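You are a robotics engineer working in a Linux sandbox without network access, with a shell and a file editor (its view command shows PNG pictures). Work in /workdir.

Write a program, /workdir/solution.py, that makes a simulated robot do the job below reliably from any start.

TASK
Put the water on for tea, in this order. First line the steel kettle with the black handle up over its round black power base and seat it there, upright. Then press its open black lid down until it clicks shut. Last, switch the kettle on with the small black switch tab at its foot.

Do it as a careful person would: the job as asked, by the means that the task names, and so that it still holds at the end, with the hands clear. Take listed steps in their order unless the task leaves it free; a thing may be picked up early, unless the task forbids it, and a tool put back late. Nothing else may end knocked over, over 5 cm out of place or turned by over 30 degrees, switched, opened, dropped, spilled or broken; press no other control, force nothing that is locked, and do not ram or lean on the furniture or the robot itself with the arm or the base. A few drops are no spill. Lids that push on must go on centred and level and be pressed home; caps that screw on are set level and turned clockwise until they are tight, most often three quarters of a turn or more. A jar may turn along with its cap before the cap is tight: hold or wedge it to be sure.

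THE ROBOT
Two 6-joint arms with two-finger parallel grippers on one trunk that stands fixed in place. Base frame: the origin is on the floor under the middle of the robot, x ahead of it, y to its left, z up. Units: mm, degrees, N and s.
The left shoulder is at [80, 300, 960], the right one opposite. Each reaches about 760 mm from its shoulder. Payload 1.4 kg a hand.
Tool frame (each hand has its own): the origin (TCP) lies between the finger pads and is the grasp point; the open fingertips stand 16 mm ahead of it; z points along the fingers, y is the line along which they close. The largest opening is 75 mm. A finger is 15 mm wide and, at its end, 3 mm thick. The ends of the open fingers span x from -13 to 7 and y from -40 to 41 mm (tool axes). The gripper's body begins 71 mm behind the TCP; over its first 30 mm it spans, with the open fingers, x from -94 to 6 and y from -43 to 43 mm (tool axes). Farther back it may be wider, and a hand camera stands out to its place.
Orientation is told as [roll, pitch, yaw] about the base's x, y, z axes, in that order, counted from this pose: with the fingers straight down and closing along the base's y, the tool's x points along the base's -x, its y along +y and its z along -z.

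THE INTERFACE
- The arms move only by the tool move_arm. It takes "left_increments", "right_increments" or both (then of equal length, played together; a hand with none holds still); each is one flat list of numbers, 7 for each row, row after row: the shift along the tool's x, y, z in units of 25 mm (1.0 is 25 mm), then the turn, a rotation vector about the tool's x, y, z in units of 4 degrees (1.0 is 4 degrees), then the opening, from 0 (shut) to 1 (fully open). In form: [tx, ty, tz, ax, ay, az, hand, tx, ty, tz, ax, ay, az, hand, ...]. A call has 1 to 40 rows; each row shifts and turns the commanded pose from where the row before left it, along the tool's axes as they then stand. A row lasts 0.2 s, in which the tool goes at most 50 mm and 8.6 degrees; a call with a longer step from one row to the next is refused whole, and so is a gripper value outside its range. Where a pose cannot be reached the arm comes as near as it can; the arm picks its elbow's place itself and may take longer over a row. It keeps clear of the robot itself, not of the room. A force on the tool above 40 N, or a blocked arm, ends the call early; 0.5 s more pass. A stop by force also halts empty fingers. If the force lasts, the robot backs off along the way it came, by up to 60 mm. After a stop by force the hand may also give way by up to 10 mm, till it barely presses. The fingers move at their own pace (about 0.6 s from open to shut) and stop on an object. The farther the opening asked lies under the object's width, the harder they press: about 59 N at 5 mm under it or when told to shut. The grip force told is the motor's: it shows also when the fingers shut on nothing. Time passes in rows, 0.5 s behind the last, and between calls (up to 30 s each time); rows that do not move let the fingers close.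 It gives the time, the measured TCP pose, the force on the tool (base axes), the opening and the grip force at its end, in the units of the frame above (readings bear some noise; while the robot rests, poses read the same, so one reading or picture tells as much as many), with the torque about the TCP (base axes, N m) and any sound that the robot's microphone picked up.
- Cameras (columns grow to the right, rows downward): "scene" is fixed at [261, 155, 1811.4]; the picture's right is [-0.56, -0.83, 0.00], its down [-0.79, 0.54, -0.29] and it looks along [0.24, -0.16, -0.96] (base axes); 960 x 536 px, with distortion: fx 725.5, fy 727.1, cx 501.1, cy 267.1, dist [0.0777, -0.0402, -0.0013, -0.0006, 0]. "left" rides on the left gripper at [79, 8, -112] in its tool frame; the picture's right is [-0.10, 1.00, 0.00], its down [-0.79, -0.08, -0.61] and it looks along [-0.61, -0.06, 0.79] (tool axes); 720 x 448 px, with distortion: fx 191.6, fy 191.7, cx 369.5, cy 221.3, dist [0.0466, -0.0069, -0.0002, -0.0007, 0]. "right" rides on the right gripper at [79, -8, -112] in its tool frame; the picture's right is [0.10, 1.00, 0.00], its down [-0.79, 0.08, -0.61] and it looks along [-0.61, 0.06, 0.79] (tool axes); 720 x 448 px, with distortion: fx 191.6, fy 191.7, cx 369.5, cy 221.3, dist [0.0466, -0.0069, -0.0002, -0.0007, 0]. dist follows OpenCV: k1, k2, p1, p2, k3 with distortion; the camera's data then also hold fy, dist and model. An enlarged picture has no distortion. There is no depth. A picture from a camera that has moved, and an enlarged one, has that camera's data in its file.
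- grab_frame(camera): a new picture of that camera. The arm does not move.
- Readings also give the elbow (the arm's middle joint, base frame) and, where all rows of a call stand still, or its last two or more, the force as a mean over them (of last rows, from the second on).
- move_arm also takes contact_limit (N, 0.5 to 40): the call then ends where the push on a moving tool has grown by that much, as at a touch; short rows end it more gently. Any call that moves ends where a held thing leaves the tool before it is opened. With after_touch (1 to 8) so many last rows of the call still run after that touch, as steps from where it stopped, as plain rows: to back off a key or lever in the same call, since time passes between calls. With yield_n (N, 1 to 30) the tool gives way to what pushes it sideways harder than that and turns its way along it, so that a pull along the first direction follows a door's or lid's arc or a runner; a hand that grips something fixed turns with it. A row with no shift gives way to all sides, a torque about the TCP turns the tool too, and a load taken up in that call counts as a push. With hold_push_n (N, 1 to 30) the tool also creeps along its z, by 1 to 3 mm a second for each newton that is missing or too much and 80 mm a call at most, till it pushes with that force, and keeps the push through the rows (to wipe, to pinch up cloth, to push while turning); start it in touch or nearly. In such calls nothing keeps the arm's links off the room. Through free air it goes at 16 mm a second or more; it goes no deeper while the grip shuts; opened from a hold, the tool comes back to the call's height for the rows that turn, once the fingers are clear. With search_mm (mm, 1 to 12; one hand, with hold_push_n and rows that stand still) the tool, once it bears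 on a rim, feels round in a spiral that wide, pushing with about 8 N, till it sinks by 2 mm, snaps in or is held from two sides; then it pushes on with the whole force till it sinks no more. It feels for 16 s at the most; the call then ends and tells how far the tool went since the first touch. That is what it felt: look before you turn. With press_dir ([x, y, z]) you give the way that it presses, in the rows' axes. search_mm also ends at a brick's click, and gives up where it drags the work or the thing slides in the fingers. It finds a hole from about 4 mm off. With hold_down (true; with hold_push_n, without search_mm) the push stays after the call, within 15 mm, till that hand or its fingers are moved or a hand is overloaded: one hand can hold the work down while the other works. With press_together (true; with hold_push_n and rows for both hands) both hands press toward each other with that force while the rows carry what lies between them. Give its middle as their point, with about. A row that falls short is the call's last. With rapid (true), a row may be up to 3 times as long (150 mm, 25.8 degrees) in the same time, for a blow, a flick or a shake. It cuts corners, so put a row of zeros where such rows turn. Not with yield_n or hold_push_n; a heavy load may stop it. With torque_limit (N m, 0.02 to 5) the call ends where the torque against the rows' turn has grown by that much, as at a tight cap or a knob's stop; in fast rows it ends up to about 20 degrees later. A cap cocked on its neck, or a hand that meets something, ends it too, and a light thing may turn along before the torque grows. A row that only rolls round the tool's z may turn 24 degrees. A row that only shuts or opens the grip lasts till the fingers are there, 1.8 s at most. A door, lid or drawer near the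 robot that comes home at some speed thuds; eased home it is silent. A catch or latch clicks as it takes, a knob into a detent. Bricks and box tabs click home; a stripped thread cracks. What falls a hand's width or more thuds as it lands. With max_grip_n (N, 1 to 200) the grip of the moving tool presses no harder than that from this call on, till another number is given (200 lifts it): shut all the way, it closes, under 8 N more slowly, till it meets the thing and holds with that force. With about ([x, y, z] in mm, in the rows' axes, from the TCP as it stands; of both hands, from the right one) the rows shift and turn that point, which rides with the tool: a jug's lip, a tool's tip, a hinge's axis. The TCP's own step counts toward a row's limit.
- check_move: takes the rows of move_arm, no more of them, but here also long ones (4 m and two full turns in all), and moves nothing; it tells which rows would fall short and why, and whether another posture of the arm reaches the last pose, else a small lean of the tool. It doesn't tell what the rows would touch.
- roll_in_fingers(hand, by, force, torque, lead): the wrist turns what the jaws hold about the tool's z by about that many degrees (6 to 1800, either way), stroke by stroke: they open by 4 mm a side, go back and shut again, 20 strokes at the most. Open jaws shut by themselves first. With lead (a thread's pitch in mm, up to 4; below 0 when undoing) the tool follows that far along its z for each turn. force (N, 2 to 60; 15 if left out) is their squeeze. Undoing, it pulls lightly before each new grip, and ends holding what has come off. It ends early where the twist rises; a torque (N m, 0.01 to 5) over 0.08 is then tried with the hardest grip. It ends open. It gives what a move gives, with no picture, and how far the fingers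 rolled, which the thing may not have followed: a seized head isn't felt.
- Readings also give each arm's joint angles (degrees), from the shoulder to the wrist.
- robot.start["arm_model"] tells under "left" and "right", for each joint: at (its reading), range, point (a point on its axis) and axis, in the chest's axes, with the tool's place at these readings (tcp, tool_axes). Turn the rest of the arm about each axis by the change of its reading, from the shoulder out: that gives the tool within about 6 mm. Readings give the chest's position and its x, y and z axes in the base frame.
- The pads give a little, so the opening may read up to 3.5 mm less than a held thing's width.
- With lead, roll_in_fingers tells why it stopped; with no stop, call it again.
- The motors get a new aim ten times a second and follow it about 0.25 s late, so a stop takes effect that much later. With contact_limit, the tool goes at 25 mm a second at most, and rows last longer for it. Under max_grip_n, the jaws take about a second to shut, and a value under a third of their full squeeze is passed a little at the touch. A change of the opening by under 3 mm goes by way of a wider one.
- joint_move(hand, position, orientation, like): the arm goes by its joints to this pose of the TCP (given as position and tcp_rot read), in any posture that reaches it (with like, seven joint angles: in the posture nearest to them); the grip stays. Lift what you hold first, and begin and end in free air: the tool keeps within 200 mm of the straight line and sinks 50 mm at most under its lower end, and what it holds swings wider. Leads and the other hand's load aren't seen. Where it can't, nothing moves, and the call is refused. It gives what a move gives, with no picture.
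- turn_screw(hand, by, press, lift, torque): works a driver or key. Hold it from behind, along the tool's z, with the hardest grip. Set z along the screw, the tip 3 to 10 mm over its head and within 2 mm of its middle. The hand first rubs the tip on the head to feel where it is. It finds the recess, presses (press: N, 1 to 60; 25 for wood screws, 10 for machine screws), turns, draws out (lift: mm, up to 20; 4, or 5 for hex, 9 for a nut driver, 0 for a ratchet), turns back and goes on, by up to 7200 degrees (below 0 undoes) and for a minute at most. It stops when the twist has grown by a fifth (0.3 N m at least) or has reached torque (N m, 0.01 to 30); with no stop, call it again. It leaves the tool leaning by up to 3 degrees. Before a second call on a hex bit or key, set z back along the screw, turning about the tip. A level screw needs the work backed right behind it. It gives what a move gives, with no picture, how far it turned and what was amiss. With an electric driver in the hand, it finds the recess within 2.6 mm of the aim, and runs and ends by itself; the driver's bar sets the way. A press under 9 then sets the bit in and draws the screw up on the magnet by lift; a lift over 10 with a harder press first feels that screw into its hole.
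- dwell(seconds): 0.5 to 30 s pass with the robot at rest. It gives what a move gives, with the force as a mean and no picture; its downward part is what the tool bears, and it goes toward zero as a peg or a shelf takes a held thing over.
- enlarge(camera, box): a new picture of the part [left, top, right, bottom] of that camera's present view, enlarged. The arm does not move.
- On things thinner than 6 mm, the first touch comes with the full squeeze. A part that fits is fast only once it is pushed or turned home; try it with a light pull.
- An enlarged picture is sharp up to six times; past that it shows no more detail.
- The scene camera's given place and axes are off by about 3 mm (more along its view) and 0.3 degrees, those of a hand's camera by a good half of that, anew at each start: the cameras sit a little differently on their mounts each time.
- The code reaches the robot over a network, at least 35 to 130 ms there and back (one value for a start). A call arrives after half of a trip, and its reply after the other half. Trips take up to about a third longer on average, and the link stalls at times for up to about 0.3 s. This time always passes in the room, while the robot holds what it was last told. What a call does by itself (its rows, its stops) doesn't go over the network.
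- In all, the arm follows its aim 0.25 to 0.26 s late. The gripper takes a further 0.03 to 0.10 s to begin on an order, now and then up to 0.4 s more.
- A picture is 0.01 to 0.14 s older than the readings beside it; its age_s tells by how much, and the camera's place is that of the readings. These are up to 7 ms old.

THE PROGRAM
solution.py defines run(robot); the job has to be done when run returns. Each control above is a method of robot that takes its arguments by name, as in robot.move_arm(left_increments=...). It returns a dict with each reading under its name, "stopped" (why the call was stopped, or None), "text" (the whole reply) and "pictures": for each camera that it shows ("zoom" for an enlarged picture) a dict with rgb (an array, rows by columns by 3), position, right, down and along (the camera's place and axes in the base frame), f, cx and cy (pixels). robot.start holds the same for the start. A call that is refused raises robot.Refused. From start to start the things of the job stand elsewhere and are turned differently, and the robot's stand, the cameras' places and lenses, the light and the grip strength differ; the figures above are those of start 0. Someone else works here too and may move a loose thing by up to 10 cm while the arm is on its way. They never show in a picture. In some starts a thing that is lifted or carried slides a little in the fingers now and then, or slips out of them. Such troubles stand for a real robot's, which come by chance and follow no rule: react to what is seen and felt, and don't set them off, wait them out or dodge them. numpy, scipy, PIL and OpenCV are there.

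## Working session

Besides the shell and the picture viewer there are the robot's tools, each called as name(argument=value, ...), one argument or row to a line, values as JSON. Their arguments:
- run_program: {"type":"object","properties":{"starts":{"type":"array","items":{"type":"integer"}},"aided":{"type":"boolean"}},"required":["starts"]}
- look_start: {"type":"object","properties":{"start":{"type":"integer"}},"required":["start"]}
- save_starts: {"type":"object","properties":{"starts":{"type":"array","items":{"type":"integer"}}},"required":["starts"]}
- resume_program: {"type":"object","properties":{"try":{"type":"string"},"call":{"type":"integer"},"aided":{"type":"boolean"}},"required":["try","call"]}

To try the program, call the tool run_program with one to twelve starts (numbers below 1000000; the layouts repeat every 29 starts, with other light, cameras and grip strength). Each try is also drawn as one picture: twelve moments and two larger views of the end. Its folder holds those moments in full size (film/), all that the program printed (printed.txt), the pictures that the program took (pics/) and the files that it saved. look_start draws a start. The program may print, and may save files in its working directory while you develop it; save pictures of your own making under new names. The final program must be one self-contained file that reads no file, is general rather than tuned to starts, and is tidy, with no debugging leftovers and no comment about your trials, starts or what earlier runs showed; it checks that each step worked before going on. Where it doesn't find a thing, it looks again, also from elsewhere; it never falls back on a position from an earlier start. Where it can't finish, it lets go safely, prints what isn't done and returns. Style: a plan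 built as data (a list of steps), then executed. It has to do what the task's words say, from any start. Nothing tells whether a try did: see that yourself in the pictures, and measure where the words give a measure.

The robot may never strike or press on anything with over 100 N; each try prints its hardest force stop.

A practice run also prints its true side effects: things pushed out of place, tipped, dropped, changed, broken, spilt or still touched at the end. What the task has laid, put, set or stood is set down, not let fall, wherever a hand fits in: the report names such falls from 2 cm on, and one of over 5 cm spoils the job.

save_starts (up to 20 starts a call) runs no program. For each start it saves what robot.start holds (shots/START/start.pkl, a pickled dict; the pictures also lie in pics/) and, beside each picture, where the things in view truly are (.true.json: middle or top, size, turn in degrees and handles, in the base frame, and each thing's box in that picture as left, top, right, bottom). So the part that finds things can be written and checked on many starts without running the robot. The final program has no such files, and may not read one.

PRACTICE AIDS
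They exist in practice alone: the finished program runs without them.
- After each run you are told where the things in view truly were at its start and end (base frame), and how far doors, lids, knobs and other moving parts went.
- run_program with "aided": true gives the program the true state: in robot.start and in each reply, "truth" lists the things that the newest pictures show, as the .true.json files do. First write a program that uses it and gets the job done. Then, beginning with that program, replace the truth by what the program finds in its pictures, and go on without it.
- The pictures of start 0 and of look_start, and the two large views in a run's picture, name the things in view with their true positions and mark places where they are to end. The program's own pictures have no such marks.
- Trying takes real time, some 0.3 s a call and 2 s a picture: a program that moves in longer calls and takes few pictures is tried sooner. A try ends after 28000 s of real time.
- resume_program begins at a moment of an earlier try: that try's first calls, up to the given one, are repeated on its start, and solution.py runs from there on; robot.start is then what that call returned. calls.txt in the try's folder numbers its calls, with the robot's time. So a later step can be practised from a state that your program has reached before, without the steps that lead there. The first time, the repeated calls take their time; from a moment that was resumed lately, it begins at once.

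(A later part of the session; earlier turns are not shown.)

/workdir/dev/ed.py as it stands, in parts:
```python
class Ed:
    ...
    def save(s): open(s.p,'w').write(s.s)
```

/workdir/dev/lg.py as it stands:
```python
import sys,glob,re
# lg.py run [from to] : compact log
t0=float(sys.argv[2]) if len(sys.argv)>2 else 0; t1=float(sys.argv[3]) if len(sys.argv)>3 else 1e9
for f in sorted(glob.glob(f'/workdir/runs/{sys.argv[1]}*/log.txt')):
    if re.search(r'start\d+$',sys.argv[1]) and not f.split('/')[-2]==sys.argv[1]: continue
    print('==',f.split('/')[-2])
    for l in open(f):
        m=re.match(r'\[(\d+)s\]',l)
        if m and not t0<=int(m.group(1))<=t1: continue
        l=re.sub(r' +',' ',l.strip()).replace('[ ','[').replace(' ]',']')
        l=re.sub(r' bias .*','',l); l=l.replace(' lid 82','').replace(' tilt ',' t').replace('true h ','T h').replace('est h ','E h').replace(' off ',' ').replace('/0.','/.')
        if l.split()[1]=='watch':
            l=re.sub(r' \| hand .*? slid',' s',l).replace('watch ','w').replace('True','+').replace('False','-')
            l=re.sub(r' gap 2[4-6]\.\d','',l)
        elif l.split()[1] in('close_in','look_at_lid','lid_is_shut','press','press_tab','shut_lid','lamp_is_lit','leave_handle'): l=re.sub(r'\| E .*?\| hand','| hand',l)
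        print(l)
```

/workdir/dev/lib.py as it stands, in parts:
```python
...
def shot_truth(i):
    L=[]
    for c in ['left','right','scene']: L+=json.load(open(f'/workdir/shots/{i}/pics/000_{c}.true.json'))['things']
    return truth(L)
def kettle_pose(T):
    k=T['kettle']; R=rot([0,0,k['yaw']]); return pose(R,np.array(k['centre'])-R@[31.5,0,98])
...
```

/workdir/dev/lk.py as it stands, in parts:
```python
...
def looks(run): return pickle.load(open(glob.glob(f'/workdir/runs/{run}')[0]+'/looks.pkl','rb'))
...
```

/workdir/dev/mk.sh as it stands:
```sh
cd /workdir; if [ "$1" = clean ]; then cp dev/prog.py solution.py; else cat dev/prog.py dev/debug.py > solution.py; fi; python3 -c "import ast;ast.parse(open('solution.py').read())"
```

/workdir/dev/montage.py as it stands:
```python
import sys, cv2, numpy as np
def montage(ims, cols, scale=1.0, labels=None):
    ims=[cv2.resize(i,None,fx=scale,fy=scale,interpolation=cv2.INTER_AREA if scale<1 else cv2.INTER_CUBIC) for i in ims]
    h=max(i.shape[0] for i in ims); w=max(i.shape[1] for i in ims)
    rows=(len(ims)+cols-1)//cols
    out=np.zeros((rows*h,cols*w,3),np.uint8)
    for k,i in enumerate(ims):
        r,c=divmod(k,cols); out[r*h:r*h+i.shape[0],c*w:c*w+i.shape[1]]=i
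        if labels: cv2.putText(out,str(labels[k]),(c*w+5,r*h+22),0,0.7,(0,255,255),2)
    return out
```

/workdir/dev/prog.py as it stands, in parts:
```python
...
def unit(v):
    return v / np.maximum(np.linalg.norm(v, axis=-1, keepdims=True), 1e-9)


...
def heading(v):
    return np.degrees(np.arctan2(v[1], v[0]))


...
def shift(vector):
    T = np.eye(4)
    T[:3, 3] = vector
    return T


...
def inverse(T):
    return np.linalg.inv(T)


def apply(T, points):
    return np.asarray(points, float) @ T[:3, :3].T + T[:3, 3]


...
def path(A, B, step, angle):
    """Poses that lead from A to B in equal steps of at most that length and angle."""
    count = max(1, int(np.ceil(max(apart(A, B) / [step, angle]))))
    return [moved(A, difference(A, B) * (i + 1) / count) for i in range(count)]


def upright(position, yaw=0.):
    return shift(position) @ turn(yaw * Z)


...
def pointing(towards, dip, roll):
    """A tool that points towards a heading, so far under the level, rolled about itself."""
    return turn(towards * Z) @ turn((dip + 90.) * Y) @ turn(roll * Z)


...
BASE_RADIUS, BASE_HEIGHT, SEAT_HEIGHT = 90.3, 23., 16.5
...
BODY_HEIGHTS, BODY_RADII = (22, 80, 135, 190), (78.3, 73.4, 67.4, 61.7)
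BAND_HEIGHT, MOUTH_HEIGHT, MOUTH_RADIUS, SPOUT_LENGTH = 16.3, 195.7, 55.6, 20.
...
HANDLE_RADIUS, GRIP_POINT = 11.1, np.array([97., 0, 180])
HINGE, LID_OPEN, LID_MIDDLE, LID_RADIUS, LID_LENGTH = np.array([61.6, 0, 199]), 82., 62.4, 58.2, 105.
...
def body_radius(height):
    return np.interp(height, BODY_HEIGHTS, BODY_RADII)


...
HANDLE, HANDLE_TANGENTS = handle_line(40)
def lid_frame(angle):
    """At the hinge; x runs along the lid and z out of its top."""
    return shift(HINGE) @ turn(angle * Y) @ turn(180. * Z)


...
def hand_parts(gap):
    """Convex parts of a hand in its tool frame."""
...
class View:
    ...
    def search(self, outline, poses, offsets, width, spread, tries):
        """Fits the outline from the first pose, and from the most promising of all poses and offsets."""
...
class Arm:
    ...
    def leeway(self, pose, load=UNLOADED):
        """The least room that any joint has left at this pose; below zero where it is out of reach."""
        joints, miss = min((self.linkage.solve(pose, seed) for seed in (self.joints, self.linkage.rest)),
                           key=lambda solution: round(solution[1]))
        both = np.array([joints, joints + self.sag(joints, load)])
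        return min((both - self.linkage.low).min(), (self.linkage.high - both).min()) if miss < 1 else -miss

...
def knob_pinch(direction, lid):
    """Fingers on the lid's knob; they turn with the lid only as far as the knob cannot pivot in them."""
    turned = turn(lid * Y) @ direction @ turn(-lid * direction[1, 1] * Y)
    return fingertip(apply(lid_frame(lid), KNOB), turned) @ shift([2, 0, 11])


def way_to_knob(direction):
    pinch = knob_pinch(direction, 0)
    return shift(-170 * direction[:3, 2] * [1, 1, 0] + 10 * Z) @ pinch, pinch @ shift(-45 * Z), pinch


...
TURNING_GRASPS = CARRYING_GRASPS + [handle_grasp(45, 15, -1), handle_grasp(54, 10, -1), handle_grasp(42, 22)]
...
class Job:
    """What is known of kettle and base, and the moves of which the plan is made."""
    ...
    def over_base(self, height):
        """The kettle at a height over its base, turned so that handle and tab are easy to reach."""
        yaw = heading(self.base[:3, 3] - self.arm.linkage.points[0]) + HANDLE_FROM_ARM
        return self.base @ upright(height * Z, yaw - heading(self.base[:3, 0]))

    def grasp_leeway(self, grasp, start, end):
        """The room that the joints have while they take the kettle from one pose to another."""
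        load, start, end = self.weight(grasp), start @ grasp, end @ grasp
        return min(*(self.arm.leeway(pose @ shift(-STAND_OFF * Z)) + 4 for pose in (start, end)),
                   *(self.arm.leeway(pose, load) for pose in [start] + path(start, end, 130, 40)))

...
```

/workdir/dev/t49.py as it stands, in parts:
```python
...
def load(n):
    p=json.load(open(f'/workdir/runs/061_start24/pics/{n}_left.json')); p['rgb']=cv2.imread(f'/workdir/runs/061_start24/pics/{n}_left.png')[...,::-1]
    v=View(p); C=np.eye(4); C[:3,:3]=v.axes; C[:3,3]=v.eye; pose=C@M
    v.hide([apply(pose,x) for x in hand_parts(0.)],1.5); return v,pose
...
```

View /workdir/runs/062_start26/film.png

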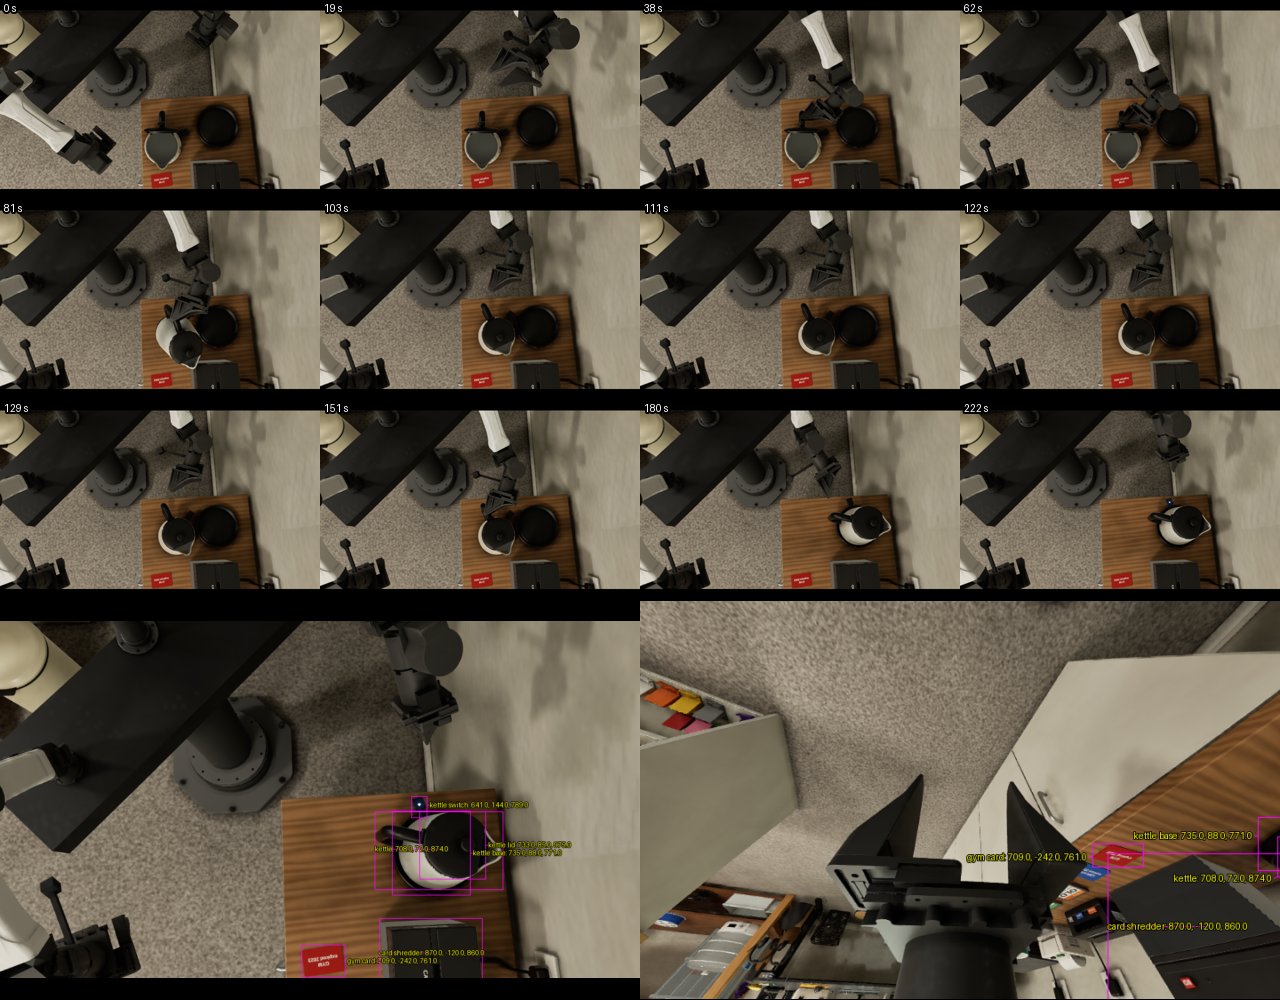

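```bash
cd /workdir; cat > dev/t53.py <<'E'
import sys,pickle,types,json,numpy as np
sys.path.insert(0,'/workdir/dev')
from prog import *
from multiprocessing import Pool
np.set_printoptions(precision=0,suppress=True,linewidth=200)
st=pickle.load(open('/workdir/shots/119/start.pkl','rb'))
def dense(part,n=1500,g=np.random.default_rng(0)):
    w=g.dirichlet(np.ones(len(part))*.15,n); return np.vstack([w@part,part])
stalk=np.linspace([-10.,0,-120],[84.,8,-112],12)
H=np.vstack([dense(p) for p in hand_parts(45)[2:]]); F=np.vstack([dense(p) for p in hand_parts(45)[:2]])
def clear(P,lid):
    beside,above=np.hypot(P[:,0],P[:,1])-body_radius(P[:,2]),P[:,2]-MOUTH_HEIGHT
    b=np.hypot(np.maximum(beside,0),np.maximum(above,0)).min()
    h=cdist(P,HANDLE).min()-HANDLE_RADIUS
    L=apply(inverse(lid_frame(lid)),P); l=np.hypot(np.maximum(np.hypot(L[:,0]-LID_MIDDLE,L[:,1])-LID_RADIUS,0),np.maximum(abs(L[:,2]-3)-6,0)).min()
    return b,h,l
for dip in (32,24,16,10):
  for t in (105,120,135,150,160,200,210,220):
    d=pointing(t,dip,0.); o,c,p=way_to_knob(d)
    poses=[(x,0) for x in path(o,c,15,5)+path(c,p,15,5)]+[(knob_pinch(d,l),l) for l in np.linspace(0,85,10)]+[(knob_pinch(d,82)@shift(-s*Z),82) for s in (30,60,95)]
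    print(dip,t,'stalk',np.min([clear(apply(T,stalk),l) for T,l in poses],0)-14,'body',np.min([clear(apply(T,H),l) for T,l in poses],0),'fingers',np.min([clear(apply(T,F),l) for T,l in poses],0))
E
python3 dev/t53.py
```

```text
32 105 stalk [ 65. 111.  63.] body [46. 44. 34.] fingers [16. 42.  2.]
32 120 stalk [ 62. 102.  60.] body [46. 46. 34.] fingers [16. 44.  2.]
32 135 stalk [59. 87. 57.] body [46. 52. 34.] fingers [16. 48.  2.]
32 150 stalk [56. 60. 54.] body [46. 55. 34.] fingers [16. 42.  2.]
32 160 stalk [55. 42. 53.] body [46. 56. 34.] fingers [16. 35.  1.]
32 200 stalk [55. 31. 53.] body [46. 56. 34.] fingers [16. 35.  1.]
32 210 stalk [56. 49. 54.] body [46. 54. 34.] fingers [16. 42.  2.]
32 220 stalk [57. 67. 55.] body [46. 53. 34.] fingers [16. 47.  2.]
24 105 stalk [ 58. 110.  58.] body [39. 43. 27.] fingers [17. 42.  2.]
24 120 stalk [55. 99. 54.] body [39. 41. 27.] fingers [17. 40.  2.]
24 135 stalk [51. 80. 51.] body [39. 45. 27.] fingers [17. 44.  2.]
24 150 stalk [49. 53. 49.] body [39. 47. 27.] fingers [17. 41.  2.]
24 160 stalk [47. 33. 47.] body [39. 49. 27.] fingers [17. 35.  2.]
24 200 stalk [47. 20. 47.] body [39. 49. 27.] fingers [17. 35.  2.]
24 210 stalk [48. 41. 48.] body [39. 47. 27.] fingers [17. 41.  2.]
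24 220 stalk [49. 61. 49.] body [39. 45. 27.] fingers [17. 44.  2.]
16 105 stalk [ 52. 110.  53.] body [32. 43. 19.] fingers [18. 41.  3.]
16 120 stalk [48. 94. 50.] body [32. 37. 19.] fingers [18. 36.  2.]
16 135 stalk [45. 74. 46.] body [32. 38. 19.] fingers [18. 38.  2.]
16 150 stalk [42. 47. 44.] body [32. 40. 19.] fingers [18. 38.  2.]
16 160 stalk [41. 28. 43.] body [32. 41. 19.] fingers [18. 34.  2.]
16 200 stalk [40. 14. 42.] body [32. 41. 19.] fingers [18. 34.  2.]
16 210 stalk [42. 36. 43.] body [32. 40. 19.] fingers [18. 38.  2.]
16 220 stalk [43. 56. 45.] body [32. 38. 19.] fingers [18. 38.  2.]
10 105 stalk [ 48. 108.  51.] body [26. 43. 14.] fingers [19. 41.  4.]
10 120 stalk [45. 90. 47.] body [26. 35. 14.] fingers [19. 33.  2.]
10 135 stalk [41. 69. 44.] body [26. 33. 14.] fingers [19. 32.  2.]
10 150 stalk [38. 44. 41.] body [26. 35. 14.] fingers [19. 35.  2.]
10 160 stalk [37. 24. 40.] body [26. 35. 14.] fingers [19. 33.  2.]
10 200 stalk [36. 13. 40.] body [26. 35. 14.] fingers [19. 33.  2.]
10 210 stalk [38. 34. 41.] body [26. 34. 14.] fingers [19. 34.  2.]
10 220 stalk [39. 53. 42.] body [26. 33. 14.] fingers [19. 33.  2.]
```

```bash
cd /workdir; cat > dev/t54.py <<'E'
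import sys,pickle,types,json,numpy as np
sys.path.insert(0,'/workdir/dev')
from prog import *
from multiprocessing import Pool
np.set_printoptions(precision=0,suppress=True,linewidth=200)
st=pickle.load(open('/workdir/shots/119/start.pkl','rb'))
OPT=[(t,d) for d in (32,24,16) for t in (90,105,120,135,150,160,200,210,220,235)]
def one(seed):
    g=np.random.default_rng(seed)
    k=np.array([g.uniform(480,680),g.uniform(-150,140),760]); yaw=g.uniform(110,250)
    j=Job(types.SimpleNamespace(start=st)); K=upright(k,yaw)
    r=[]
    for t,d in OPT:
        o=pointing(t,d,0.); r.append(min(j.arm.leeway(K@p) for p in (*way_to_knob(o),knob_pinch(o,LID_OPEN))))
    # can the handle be taken at all?
    h=max(j.grasp_leeway(gr,K,K) for gr in TURNING_GRASPS)
    return [*k[:2],yaw,h,*r]
if __name__=='__main__':
    with Pool(2) as p: R=np.array(p.map(one,range(160)))
    pickle.dump((OPT,R),open('/workdir/dev/knobreach.pkl','wb'))
E
time timeout 560 python3 dev/t54.py; cat > dev/t55.py <<'E'
import pickle,numpy as np
np.set_printoptions(precision=0,suppress=True,linewidth=200)
OPT,R=pickle.load(open('/workdir/dev/knobreach.pkl','rb'))
ok=R[:,3]>0; R=R[ok]; print(len(R))
def cov(S): 
    m=R[:,[4+OPT.index(s) for s in S]].max(1); return (m>0).mean().round(2),(m>8).mean().round(2),R[m<=0][:,:4]
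old=[(t,d) for d in (32,24) for t in (105,120,135,220)]
print(*cov(old)[:2])
for add in ([(150,24)],[(150,24),(150,16)],[(150,24),(150,16),(210,24),(210,16)],[(150,24),(150,16),(210,24),(210,16),(135,16),(120,16),(220,16)],OPT): print(add,*cov(old+add))
E
python3 dev/t55.py
```

```text
157
0.87 0.87
[(150, 24)] 0.89 0.89 [[ 669.   -2.  247.   21.]
 [ 671.  -90.  226.   28.]
 [ 649. -103.  188.   37.]
 [ 661. -130.  204.   36.]
 [ 610. -137.  113.   29.]
 [ 661. -128.  148.   37.]
 [ 668.  -61.  146.   30.]
 [ 648. -148.  142.   32.]
 [ 627. -145.  115.   33.]
 [ 567.  -89.  238.   16.]
 [ 676. -138.  127.   45.]
 [ 655. -104.  195.   40.]
 [ 651. -133.  145.   34.]
 [ 645.  -99.  163.   42.]
 [ 616. -134.  141.   30.]
 [ 590.  -69.  236.   21.]
 [ 639. -133.  152.   44.]]
[(150, 24), (150, 16)] 0.9 0.9 [[ 669.   -2.  247.   21.]
 [ 671.  -90.  226.   28.]
 [ 661. -130.  204.   36.]
 [ 610. -137.  113.   29.]
 [ 661. -128.  148.   37.]
 [ 668.  -61.  146.   30.]
 [ 648. -148.  142.   32.]
 [ 627. -145.  115.   33.]
 [ 567.  -89.  238.   16.]
 [ 676. -138.  127.   45.]
 [ 655. -104.  195.   40.]
 [ 651. -133.  145.   34.]
 [ 616. -134.  141.   30.]
 [ 590.  -69.  236.   21.]
 [ 639. -133.  152.   44.]]
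[(150, 24), (150, 16), (210, 24), (210, 16)] 0.92 0.92 [[ 669.   -2.  247.   21.]
 [ 671.  -90.  226.   28.]
 [ 661. -130.  204.   36.]
 [ 661. -128.  148.   37.]
 [ 648. -148.  142.   32.]
 [ 567.  -89.  238.   16.]
 [ 676. -138.  127.   45.]
 [ 655. -104.  195.   40.]
 [ 651. -133.  145.   34.]
 [ 616. -134.  141.   30.]
 [ 590.  -69.  236.   21.]
 [ 639. -133.  152.   44.]]
[(150, 24), (150, 16), (210, 24), (210, 16), (135, 16), (120, 16), (220, 16)] 0.93 0.93 [[ 669.   -2.  247.   21.]
 [ 671.  -90.  226.   28.]
 [ 661. -130.  204.   36.]
 [ 661. -128.  148.   37.]
 [ 648. -148.  142.   32.]
 [ 567.  -89.  238.   16.]
 [ 676. -138.  127.   45.]
 [ 651. -133.  145.   34.]
 [ 616. -134.  141.   30.]
 [ 590.  -69.  236.   21.]
 [ 639. -133.  152.   44.]]
[(90, 32), (105, 32), (120, 32), (135, 32), (150, 32), (160, 32), (200, 32), (210, 32), (220, 32), (235, 32), (90, 24), (105, 24), (120, 24), (135, 24), (150, 24), (160, 24), (200, 24), (210, 24), (220, 24), (235, 24), (90, 16), (105, 16), (120, 16), (135, 16), (150, 16), (160, 16), (200, 16), (210, 16), (220, 16), (235, 16)] 0.97 0.97 [[ 661. -130.  204.   36.]
 [ 661. -128.  148.   37.]
 [ 648. -148.  142.   32.]
 [ 676. -138.  127.   45.]
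 [ 651. -133.  145.   34.]]
real	7m32.221s
user	14m54.571s
sys	0m0.224s
```

```bash
cd /workdir; cat dev/lib.py | head -60; ls shots | tr '\n' ' '; ls shots/119 shots/119/*
```

```text
import numpy as np, cv2, pickle, json
from scipy.spatial.transform import Rotation as Rot
from scipy.optimize import least_squares
np.set_printoptions(precision=1, suppress=True, linewidth=160)
DOWN=np.diag([-1.,1,-1]); Z=np.array([0,0,1.])
def rot(v): return Rot.from_rotvec(np.asarray(v,float),degrees=True).as_matrix()
def rotvec(R): return Rot.from_matrix(R).as_rotvec(degrees=True)
def pose(R,p):
    T=np.eye(4);T[:3,:3]=R;T[:3,3]=p;return T
def inv(T): return pose(T[:3,:3].T,-T[:3,:3].T@T[:3,3])
def app(T,p): return np.asarray(p,float)@T[:3,:3].T+T[:3,3]
def read_pose(r,h): return pose(Rot.from_euler('xyz',r[h+'_tcp_rot'],degrees=True).as_matrix()@DOWN,r[h+'_position'])
def aim(heading,dip,roll=0):
    "fingers point along heading, dip degrees under the horizontal"
    return rot([0,0,heading])@rot([0,dip-90,0])@DOWN@rot([0,0,roll])
class Kin:
    def __init__(s,start,h):
        m=start['arm_model'][h]; k=[0,1,3,4,5,6]; s.k=k
        s.at=np.array(m['at'])[k]; s.range=np.array(m['range'])[k]
        c=np.array(start['chest position'])
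        s.pt=np.array(m['point'])[k]+c; s.ax=np.array(m['axis'])[k]; s.ax/=np.linalg.norm(s.ax,axis=1)[:,None]
        u,_,v=np.linalg.svd(np.array(m['tool_axes']).T)
        s.T0=pose(u@v,np.array(m['tcp'])+c)
    def fk(s,q,full=False):
        T=np.eye(4);P=[];A=[]
        for a,p,d in zip(s.ax,s.pt,q-s.at):
            P.append(app(T,p));A.append(T[:3,:3]@a)
            R=cv2.Rodrigues(a*np.radians(d))[0]; T=T@pose(R,p-R@p)
        T=T@s.T0
        return (T,np.array(P),np.array(A)) if full else T
    def ik(s,T,q=None):
        q=s.at.copy() if q is None else q.copy()
        for it in range(80):
            F,P,A=s.fk(q,True)
            e=np.r_[T[:3,3]-F[:3,3],200*cv2.Rodrigues(T[:3,:3]@F[:3,:3].T)[0].ravel()]
            if np.linalg.norm(e)<0.1: break
            J=np.vstack([np.cross(A,F[:3,3]-P).T,200*A.T])
            dq=np.degrees(np.linalg.solve(J.T@J+100*np.eye(6),J.T@e))
            dq*=min(1,20/np.abs(dq).max())
            q=np.clip(q+dq,s.range[:,0],s.range[:,1])
        return q,np.linalg.norm(e)
    def margin(s,q): return np.minimum(q-s.range[:,0],s.range[:,1]-q)
def truth(things):
    T={}
    for t in things: T[t['name']+('_top' if 'top' in t else '')]=t
    return T
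def shot_truth(i):
    L=[]
    for c in ['left','right','scene']: L+=json.load(open(f'/workdir/shots/{i}/pics/000_{c}.true.json'))['things']
    return truth(L)
def kettle_pose(T):
    k=T['kettle']; R=rot([0,0,k['yaw']]); return pose(R,np.array(k['centre'])-R@[31.5,0,98])
def project(pic,P):
    P=np.asarray(P,float); d=P-np.asarray(pic['position'])
    x,y,z=d@np.asarray(pic['right']),d@np.asarray(pic['down']),d@np.asarray(pic['along'])
    x=x/z;y=y/z
    if 'dist' in pic:
        k1,k2,p1,p2,k3=pic['dist']; r=x*x+y*y; g=1+r*(k1+r*(k2+r*k3))
        x,y=x*g+2*p1*x*y+p2*(r+2*x*x),y*g+p1*(r+2*y*y)+2*p2*x*y
    return np.stack([pic['cx']+pic['f']*x,pic['cy']+pic.get('fy',pic['f'])*y],-1)
0 1 10 11 119 12 13 14 15 16 17 18 19 2 3 4 5 6 7 8 9 shots/119/start.pkl

shots/119:
pics
start.pkl

shots/119/pics:
000_left.json
000_left.png
000_left.true.json
000_right.json
000_right.png
000_right.true.json
000_scene.json
000_scene.png
000_scene.true.json
```

```bash
cd /workdir; cat > dev/t56.py <<'E'
import sys,pickle,types,glob,re,numpy as np
sys.path.insert(0,'/workdir/dev')
from prog import *
np.set_printoptions(precision=0,suppress=True,linewidth=200)
L={}
for f in sorted(glob.glob('/workdir/runs/06[01]_start*/looks.pkl')+glob.glob('/workdir/runs/05[89]_start*/looks.pkl')):
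    n=int(re.search(r'start(\d+)',f).group(1))%29
    if n in L: continue
    LK=pickle.load(open(f,'rb'))
    r=[r for r in LK if r['state']['kettle'] is not None and r['state']['base'] is not None][0]['state']
    L[n]=(r['kettle'][:2,3],heading(r['kettle'][:3,0])%360,r['base'][:2,3])
for n in sorted(L): print(n,L[n][0],round(L[n][1]),L[n][2],round(np.linalg.norm(L[n][0]-L[n][2])))
pickle.dump(L,open('/workdir/dev/layouts.pkl','wb'))
E
python3 dev/t56.py
```

```text
2 [551. -57.] 183 [713. 136.] 253
3 [579.  99.] 211 [736. 274.] 236
6 [528. -37.] 225 [724. 112.] 246
7 [ 535. -113.] 141 [701.  50.] 232
8 [586. -59.] 225 [730. 157.] 260
9 [561.  33.] 229 [682. 248.] 246
10 [576. -22.] 178 [752. 158.] 251
11 [509. -67.] 225 [624. 132.] 229
12 [528.  64.] 213 [720. 224.] 250
13 [573. -44.] 225 [687. 154.] 229
14 [538. -83.] 225 [679. 136.] 260
15 [549.   1.] 131 [693. 240.] 279
```

```bash
cd /workdir; sed -i "s#sorted(glob.glob('/workdir/runs/06\[01\]_start\*/looks.pkl')+glob.glob('/workdir/runs/05\[89\]_start\*/looks.pkl'))#sorted(glob.glob('/workdir/runs/0[456]?_start*/looks.pkl'),reverse=True)#" dev/t56.py; sed -i "s/^    r=\[r for r in LK if \(.*\)\]\[0\]\['state'\]/    r=[r for r in LK if \1]\n    if not r: continue\n    r=r[0]['state']/" dev/t56.py; python3 dev/t56.py; ls runs/061_start20; cat runs/061_start20/printed.txt
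```

```text
0 [550. -14.] 226 [634. 184.] 215
1 [521. -69.] 225 [721. 113.] 270
2 [551. -57.] 183 [713. 136.] 253
3 [579.  99.] 211 [736. 274.] 236
4 [517. -34.] 193 [707. 138.] 256
5 [608.  36.] 222 [718. 216.] 210
6 [527. -40.] 225 [722. 109.] 244
7 [ 535. -113.] 141 [701.  50.] 232
8 [586. -59.] 225 [730. 157.] 260
9 [561.  33.] 229 [682. 248.] 246
10 [576. -22.] 178 [752. 158.] 251
11 [509. -67.] 225 [624. 132.] 229
12 [528.  64.] 213 [720. 224.] 250
13 [573. -44.] 225 [687. 154.] 229
14 [538. -83.] 225 [679. 136.] 260
15 [549.   1.] 131 [693. 240.] 279
16 [564. -44.] 201 [714. 178.] 268
17 [565. -43.] 225 [688. 212.] 283
18 [539. -82.] 130 [701. 133.] 270
19 [509. -62.] 149 [657. 152.] 260
24 [625.  16.] 195 [769. 189.] 225
26 [ 623. -137.] 132 [742.  81.] 249
calls.txt
film
film.png
pics
printed.txt
solution.py
The kettle is on its base, shut and switched on.
```

save_starts(
  starts=[20,21,22,23,25,27,28],
)

```text
shots/20: start.pkl, pics/000_scene.true.json, pics/000_right.true.json, pics/000_left.true.json
shots/21: start.pkl, pics/000_scene.true.json, pics/000_right.true.json, pics/000_left.true.json
shots/22: start.pkl, pics/000_scene.true.json, pics/000_right.true.json, pics/000_left.true.json
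shots/23: start.pkl, pics/000_scene.true.json, pics/000_right.true.json, pics/000_left.true.json
shots/25: start.pkl, pics/000_scene.true.json, pics/000_right.true.json, pics/000_left.true.json
shots/27: start.pkl, pics/000_scene.true.json, pics/000_right.true.json, pics/000_left.true.json
shots/28: start.pkl, pics/000_scene.true.json, pics/000_right.true.json, pics/000_left.true.json
```

```bash
cd /workdir; cat > dev/t57.py <<'E'
import sys,pickle,types,json,numpy as np
sys.path.insert(0,'/workdir/dev')
from prog import *
import lib
from multiprocessing import Pool
np.set_printoptions(precision=0,suppress=True,linewidth=200)
st=pickle.load(open('/workdir/shots/119/start.pkl','rb'))
L=pickle.load(open('/workdir/dev/layouts.pkl','rb'))
for n in (20,21,22,23,25,27,28):
    T=lib.shot_truth(n); K=lib.kettle_pose(T); L[n]=(K[:2,3],heading(K[:3,0])%360,np.array(T['kettle base']['centre'][:2]))
pickle.dump(L,open('/workdir/dev/layouts.pkl','wb'))
OPT=[(t,d) for d in (32,24) for t in (105,120,135,220)]+[(150,24),(210,24)]+[(t,16) for t in (105,120,135,220,150,210)]+[(90,24),(160,16),(200,16),(235,24)]
def one(a):
    n,seed=a; g=np.random.default_rng(seed*100+n); k,yaw,b=L[n]
    j=Job(types.SimpleNamespace(start=st)); j.base=upright([*b,760]); y1=heading(j.over_base(0)[:3,0])%360
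    room=np.linalg.norm(b-k)-BASE_RADIUS-BODY_RADII[0]-30; way=unit(b-k); f=g.uniform()
    p=k+way*np.clip(f*200,0,room)+np.array([-way[1],way[0]])*g.uniform(-35,35)+g.normal(0,8,2); y=yaw+(y1-yaw)*f+g.normal(0,12)
    K=upright([*p,760],y)
    for i,(t,d) in enumerate(OPT):
        o=pointing(t,d,0.); ov,c,pi=way_to_knob(o)
        if all(j.arm.leeway(K@q)>4 for q in (pi,ov,c,knob_pinch(o,LID_OPEN))): return n,p,round(y),i
    return n,p,round(y),-1
if __name__=='__main__':
    for n in (20,21,22,23,25,27,28): print(n,*L[n])
    with Pool(2) as p: R=p.map(one,[(n,s) for n in L for s in range(10)])
    import collections; print(collections.Counter(OPT[r[3]] if r[3]>=0 else None for r in R))
    for r in R:
        if r[3]<0 or r[3]>=8: print(*r[:3],OPT[r[3]] if r[3]>=0 else None)
E
time timeout 560 python3 dev/t57.py
```

```text
20 [545. -54.] 157.0 [660. 190.]
21 [539.  67.] 226.0 [754. 129.]
22 [597. -42.] 228.0 [735. 151.]
23 [534. -11.] 207.0 [705. 146.]
25 [512. -60.] 225.0 [631. 143.]
27 [550. -79.] 218.0 [657. 151.]
28 [502.  -2.] 167.0 [665. 195.]
Counter({(105, 32): 253, (120, 32): 11, (135, 24): 5, (135, 32): 5, (90, 24): 3, (135, 16): 2, (150, 24): 2, None: 2, (105, 24): 2, (220, 16): 1, (120, 24): 1, (150, 16): 1, (220, 24): 1, (105, 16): 1})
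26 [672. -89.] 186 (135, 16)
26 [ 591. -103.] 143 (150, 24)
26 [ 612. -133.] 128 (220, 16)
26 [ 675. -108.] 174 None
26 [ 685. -107.] 143 None
26 [633. -95.] 167 (150, 24)
26 [639. -88.] 159 (135, 16)
26 [649. -90.] 151 (150, 16)
6 [543. -61.] 249 (90, 24)
13 [573. -46.] 251 (90, 24)
22 [626. -28.] 240 (105, 16)
25 [554. -40.] 253 (90, 24)
real	0m18.194s
user	0m34.427s
sys	0m0.160s
```

```bash
cd /workdir; python3 - <<'E'
import sys; sys.path.insert(0,'dev'); from ed import Ed
e=Ed()
e.rep("KNOB_FINGERS = [pointing(towards, dip, 0.) for dip in (32, 24) for towards in (105, 120, 135, 220)]",
"KNOB_FINGERS = [pointing(towards, dip, 0.) for sides in ((105, 120, 135, 220), (150, 210, 90))\n                for dip in (32, 24, 16) for towards in sides]")
e.save()
E
sh dev/mk.sh; awk '$0 ~ /10[0-9]\.[0-9] *s/ || /^ *1[0-9][0-9]/' runs/062_start26/calls.txt | cut -c1-110 | sed -n 1,60p; head -3 runs/062_start26/calls.txt | cut -c1-200
```

```text
74 101.1 s move_arm
75 102.5 s move_arm
76 103.3 s move_arm
77 104.9 s move_arm
78 105.0 s grab_frame
79 106.0 s joint_move
80 106.2 s grab_frame
81 109.1 s move_arm
100 129.1 s grab_frame
101 130.5 s joint_move
102 131.3 s joint_move
103 131.4 s grab_frame
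104 132.6 s joint_move
105 134.2 s move_arm
106 134.3 s grab_frame
107 135.6 s move_arm
108 136.4 s move_arm
109 137.2 s move_arm
110 137.3 s grab_frame
111 138.3 s move_arm
112 138.3 s grab_frame
113 139.9 s move_arm
114 140.7 s move_arm
115 141.5 s move_arm
116 141.6 s grab_frame
117 142.5 s move_arm
118 143.3 s move_arm
119 144.1 s move_arm
120 144.2 s grab_frame
121 146.0 s move_arm
122 146.8 s move_arm
123 147.5 s move_arm
124 147.6 s grab_frame
125 148.8 s move_arm
126 148.9 s grab_frame
127 151.1 s move_arm
128 151.2 s grab_frame
129 151.5 s grab_frame
130 152.6 s joint_move
131 153.4 s joint_move
132 154.2 s joint_move
133 154.3 s grab_frame
134 154.7 s enlarge
135 155.7 s joint_move
136 155.8 s grab_frame
137 156.1 s enlarge
138 157.3 s joint_move
139 157.4 s grab_frame
140 157.7 s enlarge
141 158.8 s joint_move
142 158.9 s grab_frame
143 159.2 s enlarge
144 160.2 s joint_move
145 160.3 s grab_frame
146 160.7 s enlarge
147 161.8 s joint_move
148 161.8 s grab_frame
149 162.2 s enlarge
150 163.3 s joint_move
151 163.3 s grab_frame
1 1.1 s joint_move
2 1.2 s grab_frame
3 14.4 s enlarge
```

resume_program(
  try="062_start26",
  call=78,
  aided=true,
)

```text
start 26: the program ran to its end; ended at 322 s after 193 calls; force stops 0; side effects: none; picture: runs/064_start26/film.png
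truly, at the start (base frame, mm): kettle middle [596.0, -109.0, 858.0], turned 133.0 degrees; kettle base top [735.0, 88.0, 777.0], turned -67.0 degrees; kettle lid middle [581.0, -93.0, 1016.0], turned to 81.8 degrees (shut 0.0, open 82.0); kettle switch middle [651.0, -26.0, 782.0], turned to 0.0 degrees (shut 0.0, open 14.0); gym card middle [709.0, -242.0, 761.0], turned -130.0 degrees; library card middle [762.0, -295.0, 761.0], turned -135.0 degrees; kettle base middle [735.0, 88.0, 771.0], turned 23.0 degrees
truly, at the end (base frame, mm): kettle middle [707.0, 71.0, 874.0], turned -152.0 degrees; kettle lid middle [732.0, 84.0, 975.0], turned to -0.0 degrees (shut 0.0, open 82.0); kettle switch middle [641.0, 144.0, 789.0], turned to 14.0 degrees (shut 0.0, open 14.0); kettle base middle [735.0, 88.0, 771.0], turned 23.0 degrees; gym card middle [709.0, -242.0, 761.0], turned -130.0 degrees; card shredder middle [870.0, -120.0, 860.0], turned -45.0 degrees
truly, parts that move: kettle lid turns from 0 (shut) to 82 (open) degrees: 81.8 at the start, -0 to 81.9 on the way, -0 at the end; kettle switch turns from 0 (shut) to 14 (open) degrees: 0 at the start, 0 to 14 on the way, 14 at the end; card shredder power button slides from 0 (shut) to 2 (open) mm: -0 at the start, -0 to -0 on the way, -0 at the end
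While trying to seat the kettle on its base: the hand does not see the kettle where it was.
While trying to seat the kettle on its base: the hand does not see the kettle where it was.
The kettle is on its base, shut and switched on.
```

```bash
cd /workdir; python3 dev/lg.py 064_start26 | cut -c1-260 | head -60
```

```text
== 064_start26
[105s] survey K105/.90 B59/.66 | T h0 t0.1 [-100.3 -151.7] lid -0 | E h0 t0.9/.0 [-100. -148.5]
[105s] survey K106/.97 LID=0 K100/.95 b69/.77 | T h0 t0.1 [-100.3 -151.7] lid -0 | E h-3 t0.5/.0 [-101.4 -152.7]
[153s] reply ['heard: click']
[155s] lift_lid K83/.90 K28/.76 K28/.76 K29/.76 | T h-0 t0.1 [-100.8 -151.6] lid -0 | E h-3 t0.5/.0 [-101.4 -152.7] | hand [171.6 -24.6 268.9]
[155s] survey K99/.93 LID=0 b75/.83 | T h-0 t0.1 [-100.8 -151.6] lid -0 | E h-3 t0.5/.0 [-101.9 -152.8] | hand [171.6 -24.6 268.9]
[167s] lift_lid TROUBLE the hand does not see the kettle where it was K96/.92 K25/.74 K25/.74 K26/.74 | T h-0 t0.1 [-100.8 -151.6] lid -0 | E h-3 t0.5/.0 [-101.9 -152.8] | hand [19.6 -34.6 235.2]
[175s] let_go | T h-0 t0.1 [-100.8 -151.6] lid -0 | E h-3 t0.5/.0 [-101.9 -152.8] | hand [85.5 -100.2 260.5]
[175s] survey K99/.93 b74/.82 | T h-0 t0.1 [-100.8 -151.6] lid -0 | E h-3 t0.5/.0 [-101.8 -153.] | hand [85.5 -100.2 260.5]
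[175s] is_seated False | T h-0 t0.1 [-100.8 -151.6] lid -0 | E h-3 t0.5/.0 [-101.8 -153.] | hand [93.3 -88.8 272.8]
[176s] survey K100/.93 b74/.82 | T h-0 t0.1 [-100.8 -151.6] lid -0 | E h-3 t0.5/.0 [-101.7 -152.9] | hand [93.3 -88.8 272.8]
[186s] lift_lid TROUBLE the hand does not see the kettle where it was K82/.89 K24/.71 K24/.71 K24/.71 | T h-0 t0.1 [-100.8 -151.6] lid -0 | E h-3 t0.5/.0 [-101.7 -152.9] | hand [18.7 -35. 235.6]
[194s] let_go | T h-0 t0.1 [-100.8 -151.6] lid -0 | E h-3 t0.5/.0 [-101.7 -152.9] | hand [83.1 -97.1 260.3]
[194s] survey K100/.93 b76/.84 | T h-0 t0.1 [-100.8 -151.6] lid -0 | E h-3 t0.5/.0 [-102. -152.9] | hand [83.1 -97.1 260.3]
[194s] is_seated False | T h-0 t0.1 [-100.8 -151.6] lid -0 | E h-3 t0.5/.0 [-102. -152.9] | hand [88. -84.5 274.7]
[195s] survey K99/.93 b73/.81 | T h-0 t0.1 [-100.8 -151.6] lid -0 | E h-3 t0.5/.0 [-101.9 -152.7] | hand [88. -84.5 274.7]
[226s] lift_lid K86/.93 K24/.67 K24/.67 K29/.74 | T h0 t0.2 [-100.3 -151.6] | E h-3 t0.5/.0 [-101.9 -152.7] | hand [176.8 -19.2 273.5]
[226s] survey K120/.94 b74/.82 | T h0 t0.2 [-100.3 -151.6] | E h5 t0.4/.0 [-102.3 -152.7] | hand [176.8 -19.2 273.5]
[232s] survey K122/.95 b71/.79 | T h0 t0.2 [-100.3 -151.6] | E h4 t0.4/.0 [-102.5 -152.7] | hand [183. -71.3 392.7]
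[233s] approach | T h0 t0.2 [-100.3 -151.6] | E h4 t0.4/.0 [-102.5 -152.7] | hand [156.6 -79.7 193.2] grasp [0] q [11. 34. 109. -34. 37. 64.]
[237s] close_in K102/.94 K95/.91 | T h0 t0.2 [-100.3 -151.6] | hand [133.5 -40.4 188.5]
[242s] close_in K91/.87 K93/.89 | T h0 t0.2 [-100.3 -151.6] | hand [110.1 -14.2 184.5]
[243s] close_in K84/.88 | T h0 t0.2 [-100.3 -151.6] | hand [95.4 -0. 179.3]
[246s] take_handle K92/.91 K96/.93 | T h0 t0.2 [-100.4 -152.2] | E h0 t0.0/.0 [-102.9 -153.1] | hand [93.9 -0.8 178.1] slid [-1.2 1. -1.4] gap 25.5 F 52.1
[249s] lift_kettle | T h7 t0.7 [-101.6 -151.3] | E h19 t1.3/.0 [-96.4 -151.6] | hand [90.9 -2.2 195.] slid [-1.2 1. -1.4] gap 25.5 F 52.0
[249s] w+ K94/.91 K108/.93 b56/.64 | T h12 t0.2 [-98. -152.2] | E h10 t0.2/.0 [-98.6 -151.7] s [-1.3 1.3 -1.4] F 52.0
[250s] w+ K91/.92 K109/.90 b53/.65 | T h46 t2.1 [-86.8 -152.2] | E h45 t2.2/.0 [-87.9 -152.2] s [-1.4 1.5 -1.5] F 52.1
[252s] w+ K94/.95 K95/.90 b48/.77 | T h39 t1.4 [-64.8 -119.3] | E h37 t1.5/.0 [-65.3 -119.3] s [-1.3 1.6 -1.4] F 51.7
[254s] w+ K94/.95 K102/1.00 b47/.84 | T h35 t1.5 [-49.5 -86.7] | E h34 t1.4/.0 [-50. -86.] s [-1.4 1.5 -1.4] F 51.6
[255s] w+ K94/.95 K106/.99 b42/.84 | T h34 t1.4 [-33.3 -55.5] | E h35 t1.2/.0 [-33.8 -54.4] s [-1.4 1.7 -1.6] F 51.9
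[256s] w+ K90/.90 K111/.99 B26/.90 | T h40 t0.5 [-15.3 -28.1] | E h40 t0.5/.6 [-16.4 -26.6] s [-1.4 1.8 -1.6] F 52.1
[258s] w+ K93/.89 K106/.98 B40/.95 | T h36 t1.7 [-0.1 -0.8] | E h35 t1.5/.3 [0.3 -0.1] s [-0.4 2. 0.6] F 52.4
[260s] w+ K94/.92 K106/.99 B37/.88 | T h22 t1.1 [-3.2 -1.6] | E h22 t0.9/.3 [-3. -0.6] s [-0.3 1.8 0.6] F 51.9
[261s] w+ K96/.93 K106/.99 B40/.91 | T h25 t0.4 [0.4 -2.8] | E h25 t0.4/.4 [-0.1 -1.5] s [-0.3 1.8 0.6] F 52.1
[261s] carry_kettle | T h25 t0.4 [0.4 -2.8] | E h25 t0.4/.4 [-0.1 -1.5] | hand [93.5 -1.6 178.3] slid [-0.3 1.8 0.6] gap 25.4 F 52.1
[268s] set_down | T h16 t0.1 [-0.4 -2.3] | E h6 t1.2/.4 [-4.4 -1.2] | hand [93.5 -1.6 178.3]
[271s] leave_handle K89/.93 | T h16 t0.1 [-0.4 -2.3] | hand [164.6 -65.3 196.3]
[271s] is_seated True K100/.95 K129/.99 B44/1.00 | T h16 t0.1 [-0.4 -2.3] | E h17 t0.0/.5 [-0.1 -0.9] | hand [168. -65.3 190.9]
[282s] close_in K125/.95 K123/.98 K120/.97 | T h16 t0.1 [-0.4 -2.3] | hand [128.1 -6.2 287.1]
[285s] reply ['heard: click']
[292s] press | T h16 t0.1 [-0.4 -2.3] lid -0 | hand [-12.8 -9. 265.8]
[294s] shut_lid | T h16 t0.1 [-0.4 -2.3] lid -0 | hand [125.3 -2.9 302.3]
[294s] lid_is_shut True K130/.97 LID=0 | T h16 t0.1 [-0.4 -2.3] lid -0 | hand [121.1 -3.5 313.2]
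[307s] close_in K104/.96 K90/.96 K82/.95 K87/.94 | T h16 t0.1 [-0.4 -2.3] lid -0 | hand [68.2 -112.2 76.2]
[314s] close_in K91/.96 K82/.94 K73/.92 | T h16 t0.1 [-0.4 -2.3] lid -0 | hand [63.2 -106.6 50.1]
[317s] reply ['heard: click']
[319s] press | T h16 t0.1 [-0.4 -2.3] lid -0 | hand [63.3 -107.4 59.7]
[319s] press_tab | T h16 t0.1 [-0.4 -2.3] lid -0 | hand [63.3 -107.4 59.7]
[319s] lamp_is_lit True K82/.93 | T h16 t0.1 [-0.4 -2.3] lid -0 | hand [60.2 -109.1 59.8]
[322s] real 319 cpu 59
```

View /workdir/runs/064_start26/film.png

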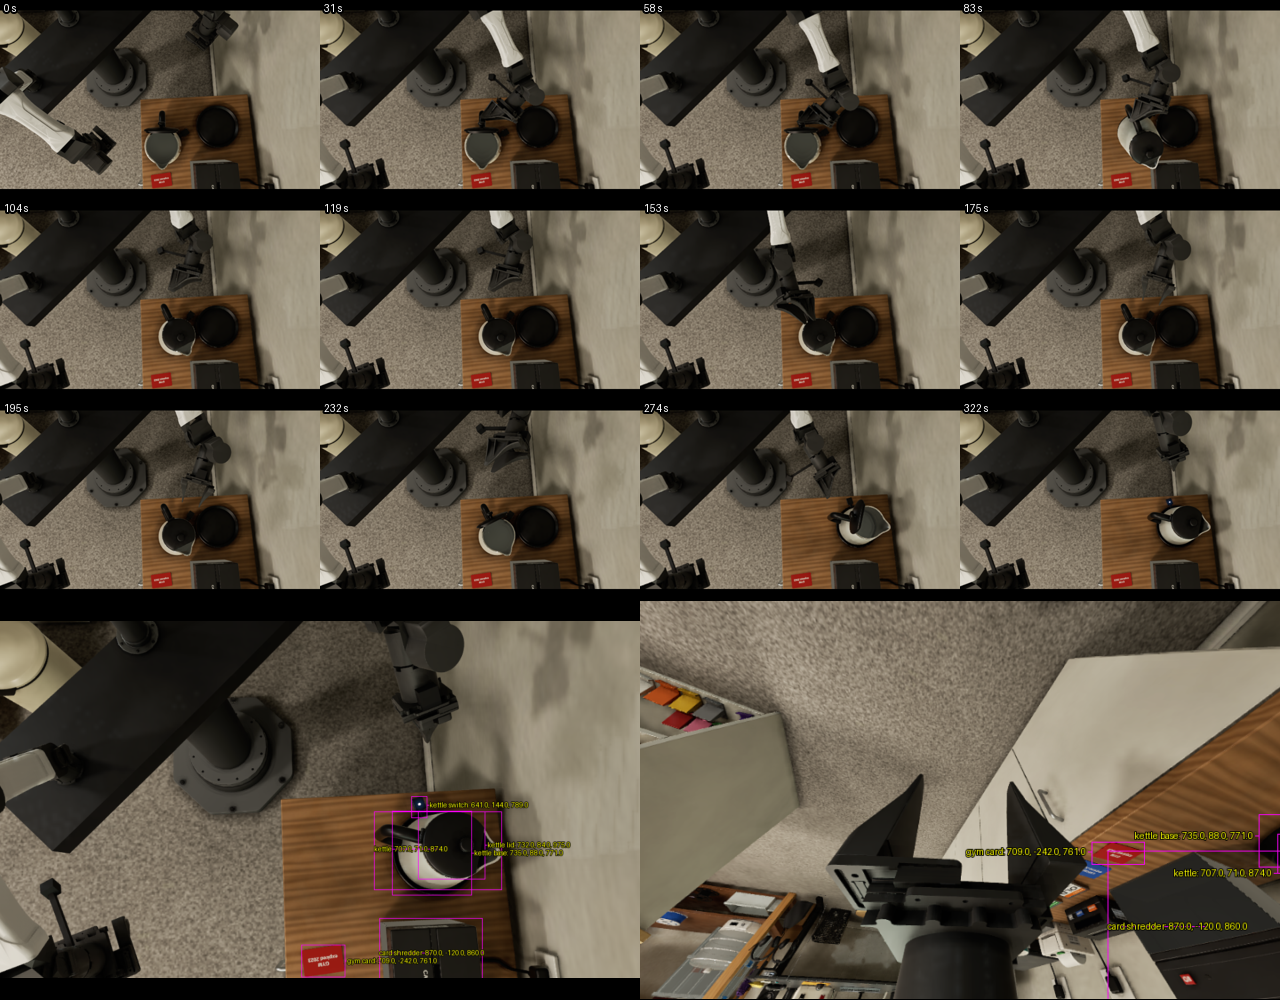

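```bash
cd /workdir; cat dev/lk.py | head -50; cat dev/t38.py | head -40
```

```text
import sys,pickle,glob; sys.path.insert(0,'/workdir/dev')
from prog import *
from montage import montage
import lib
np.set_printoptions(precision=1,suppress=True,linewidth=200)
def looks(run): return pickle.load(open(glob.glob(f'/workdir/runs/{run}')[0]+'/looks.pkl','rb'))
def view_of(r):
    p=dict(r['pic']); p['rgb']=cv2.imdecode(p['rgb'],1); v=View(p)
    if 'free' in r: v.free=cv2.imdecode(r['free'],0)
    else: v.hide([apply(r['pose'],x) for x in hand_parts(r['gap'])],1.5)
    return v
def at(L,t,kind='hand_view'): return min([r for r in L if r.get('kind','hand_view')==kind],key=lambda r:abs(r['t']-t))
def job_of(r):
    j=Job.__new__(Job)
    vars(j).update(r['state'] if 'state' in r else {k:r[k] for k in ('near','lid','kettle','base','counter')})
    j.hand_view=lambda: view_of(r); j.scene_view=lambda *a: view_of(r); return j
def crop(v,pts,marks,size=520,gam=.55,flip=-1):
    px=np.clip(v.pixels(pts),0,v.free.shape[::-1]); c=(px.min(0)+px.max(0))/2; h=max(np.ptp(px,axis=0))/2+12; s=flip*size/2/h
    M=np.array([[s,0,size/2-s*c[0]],[0,s,size/2-s*c[1]]]); im=cv2.warpAffine((255*(v.rgb[...,::-1]/255)**gam).astype(np.uint8).copy(),M,(size,size),flags=cv2.INTER_CUBIC)
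    for P,col in marks:
        for q in v.pixels(P)@M[:,:2].T+M[:,2]: cv2.circle(im,(int(q[0]*16),int(q[1]*16)),16,col,-1,cv2.LINE_AA,4)
    return im
def show(ims,cols,lab): cv2.imwrite('/workdir/view/mp.png',montage(ims,cols,1.,lab))
# replay every saved look with the present program; print only what is wrong or differs
import sys,time; sys.path.insert(0,'/workdir/dev')
from lk import *
from multiprocessing import Pool
cv2.setNumThreads(1)
_fk=Job.find_kettle
F=[]
def f(j,*a):
    r=_fk(j,*a); F.append(f'K{r.count}/{r.share:.2f}'); return r
Job.find_kettle=f
def one(d):
    L=pickle.load(open(d+'/looks.pkl','rb')); out=[]; n=0
    for i,r in enumerate(L):
        if 'kettle lid' not in r['T'] or r['t']>300: continue
        K=lib.kettle_pose6(r['T']); lid=r['T']['kettle lid']['now']; j=job_of(r); F.clear(); lid0=j.lid; bad=''
        if r['kind']=='scene_view' and r['by'] in('survey','take_handle'):
            p=j.spot_kettle(view_of(r),1); n+=1
            if p is None or (apart(K,p)>[17,4]).any(): bad=f"err {None if p is None else difference(K,p)}"
        elif r['by']=='look_over' and 'over' in sys.argv:
            j.look_over(); n+=1
            if (apart(K,j.kettle)>[12,4]).any(): bad=f"err {difference(K,j.kettle)}"
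        elif r['by']=='look_close' and 'close' in sys.argv:
            n+=1
            try:
                j.look_close(35 if j.grip is None else 10)
                if i+1<len(L) and L[i+1]['kind']=='scene_view' and (apart(j.near,L[i+1]['state']['near'])>[6,3]).any(): bad=f"differs {difference(j.near,L[i+1]['state']['near'])}"
            except Trouble: bad='lost'
        else: continue
        if abs(j.lid-lid)>40: bad+=f' LID {lid0}->{j.lid} true {lid:.0f}'
        if bad: out.append(f"{d[-12:]} {r['t']} {r['by']} {' '.join(F)} {bad} tilt {tilt(K):.0f}")
    return n,'\n'.join(out)
N=0
with Pool(2) as p:
    for n,s in p.imap(one,sorted(glob.glob('/workdir/runs/'+sys.argv[1]))):
        N+=n
        if s: print(s,flush=True)
print(N,'looks')
```

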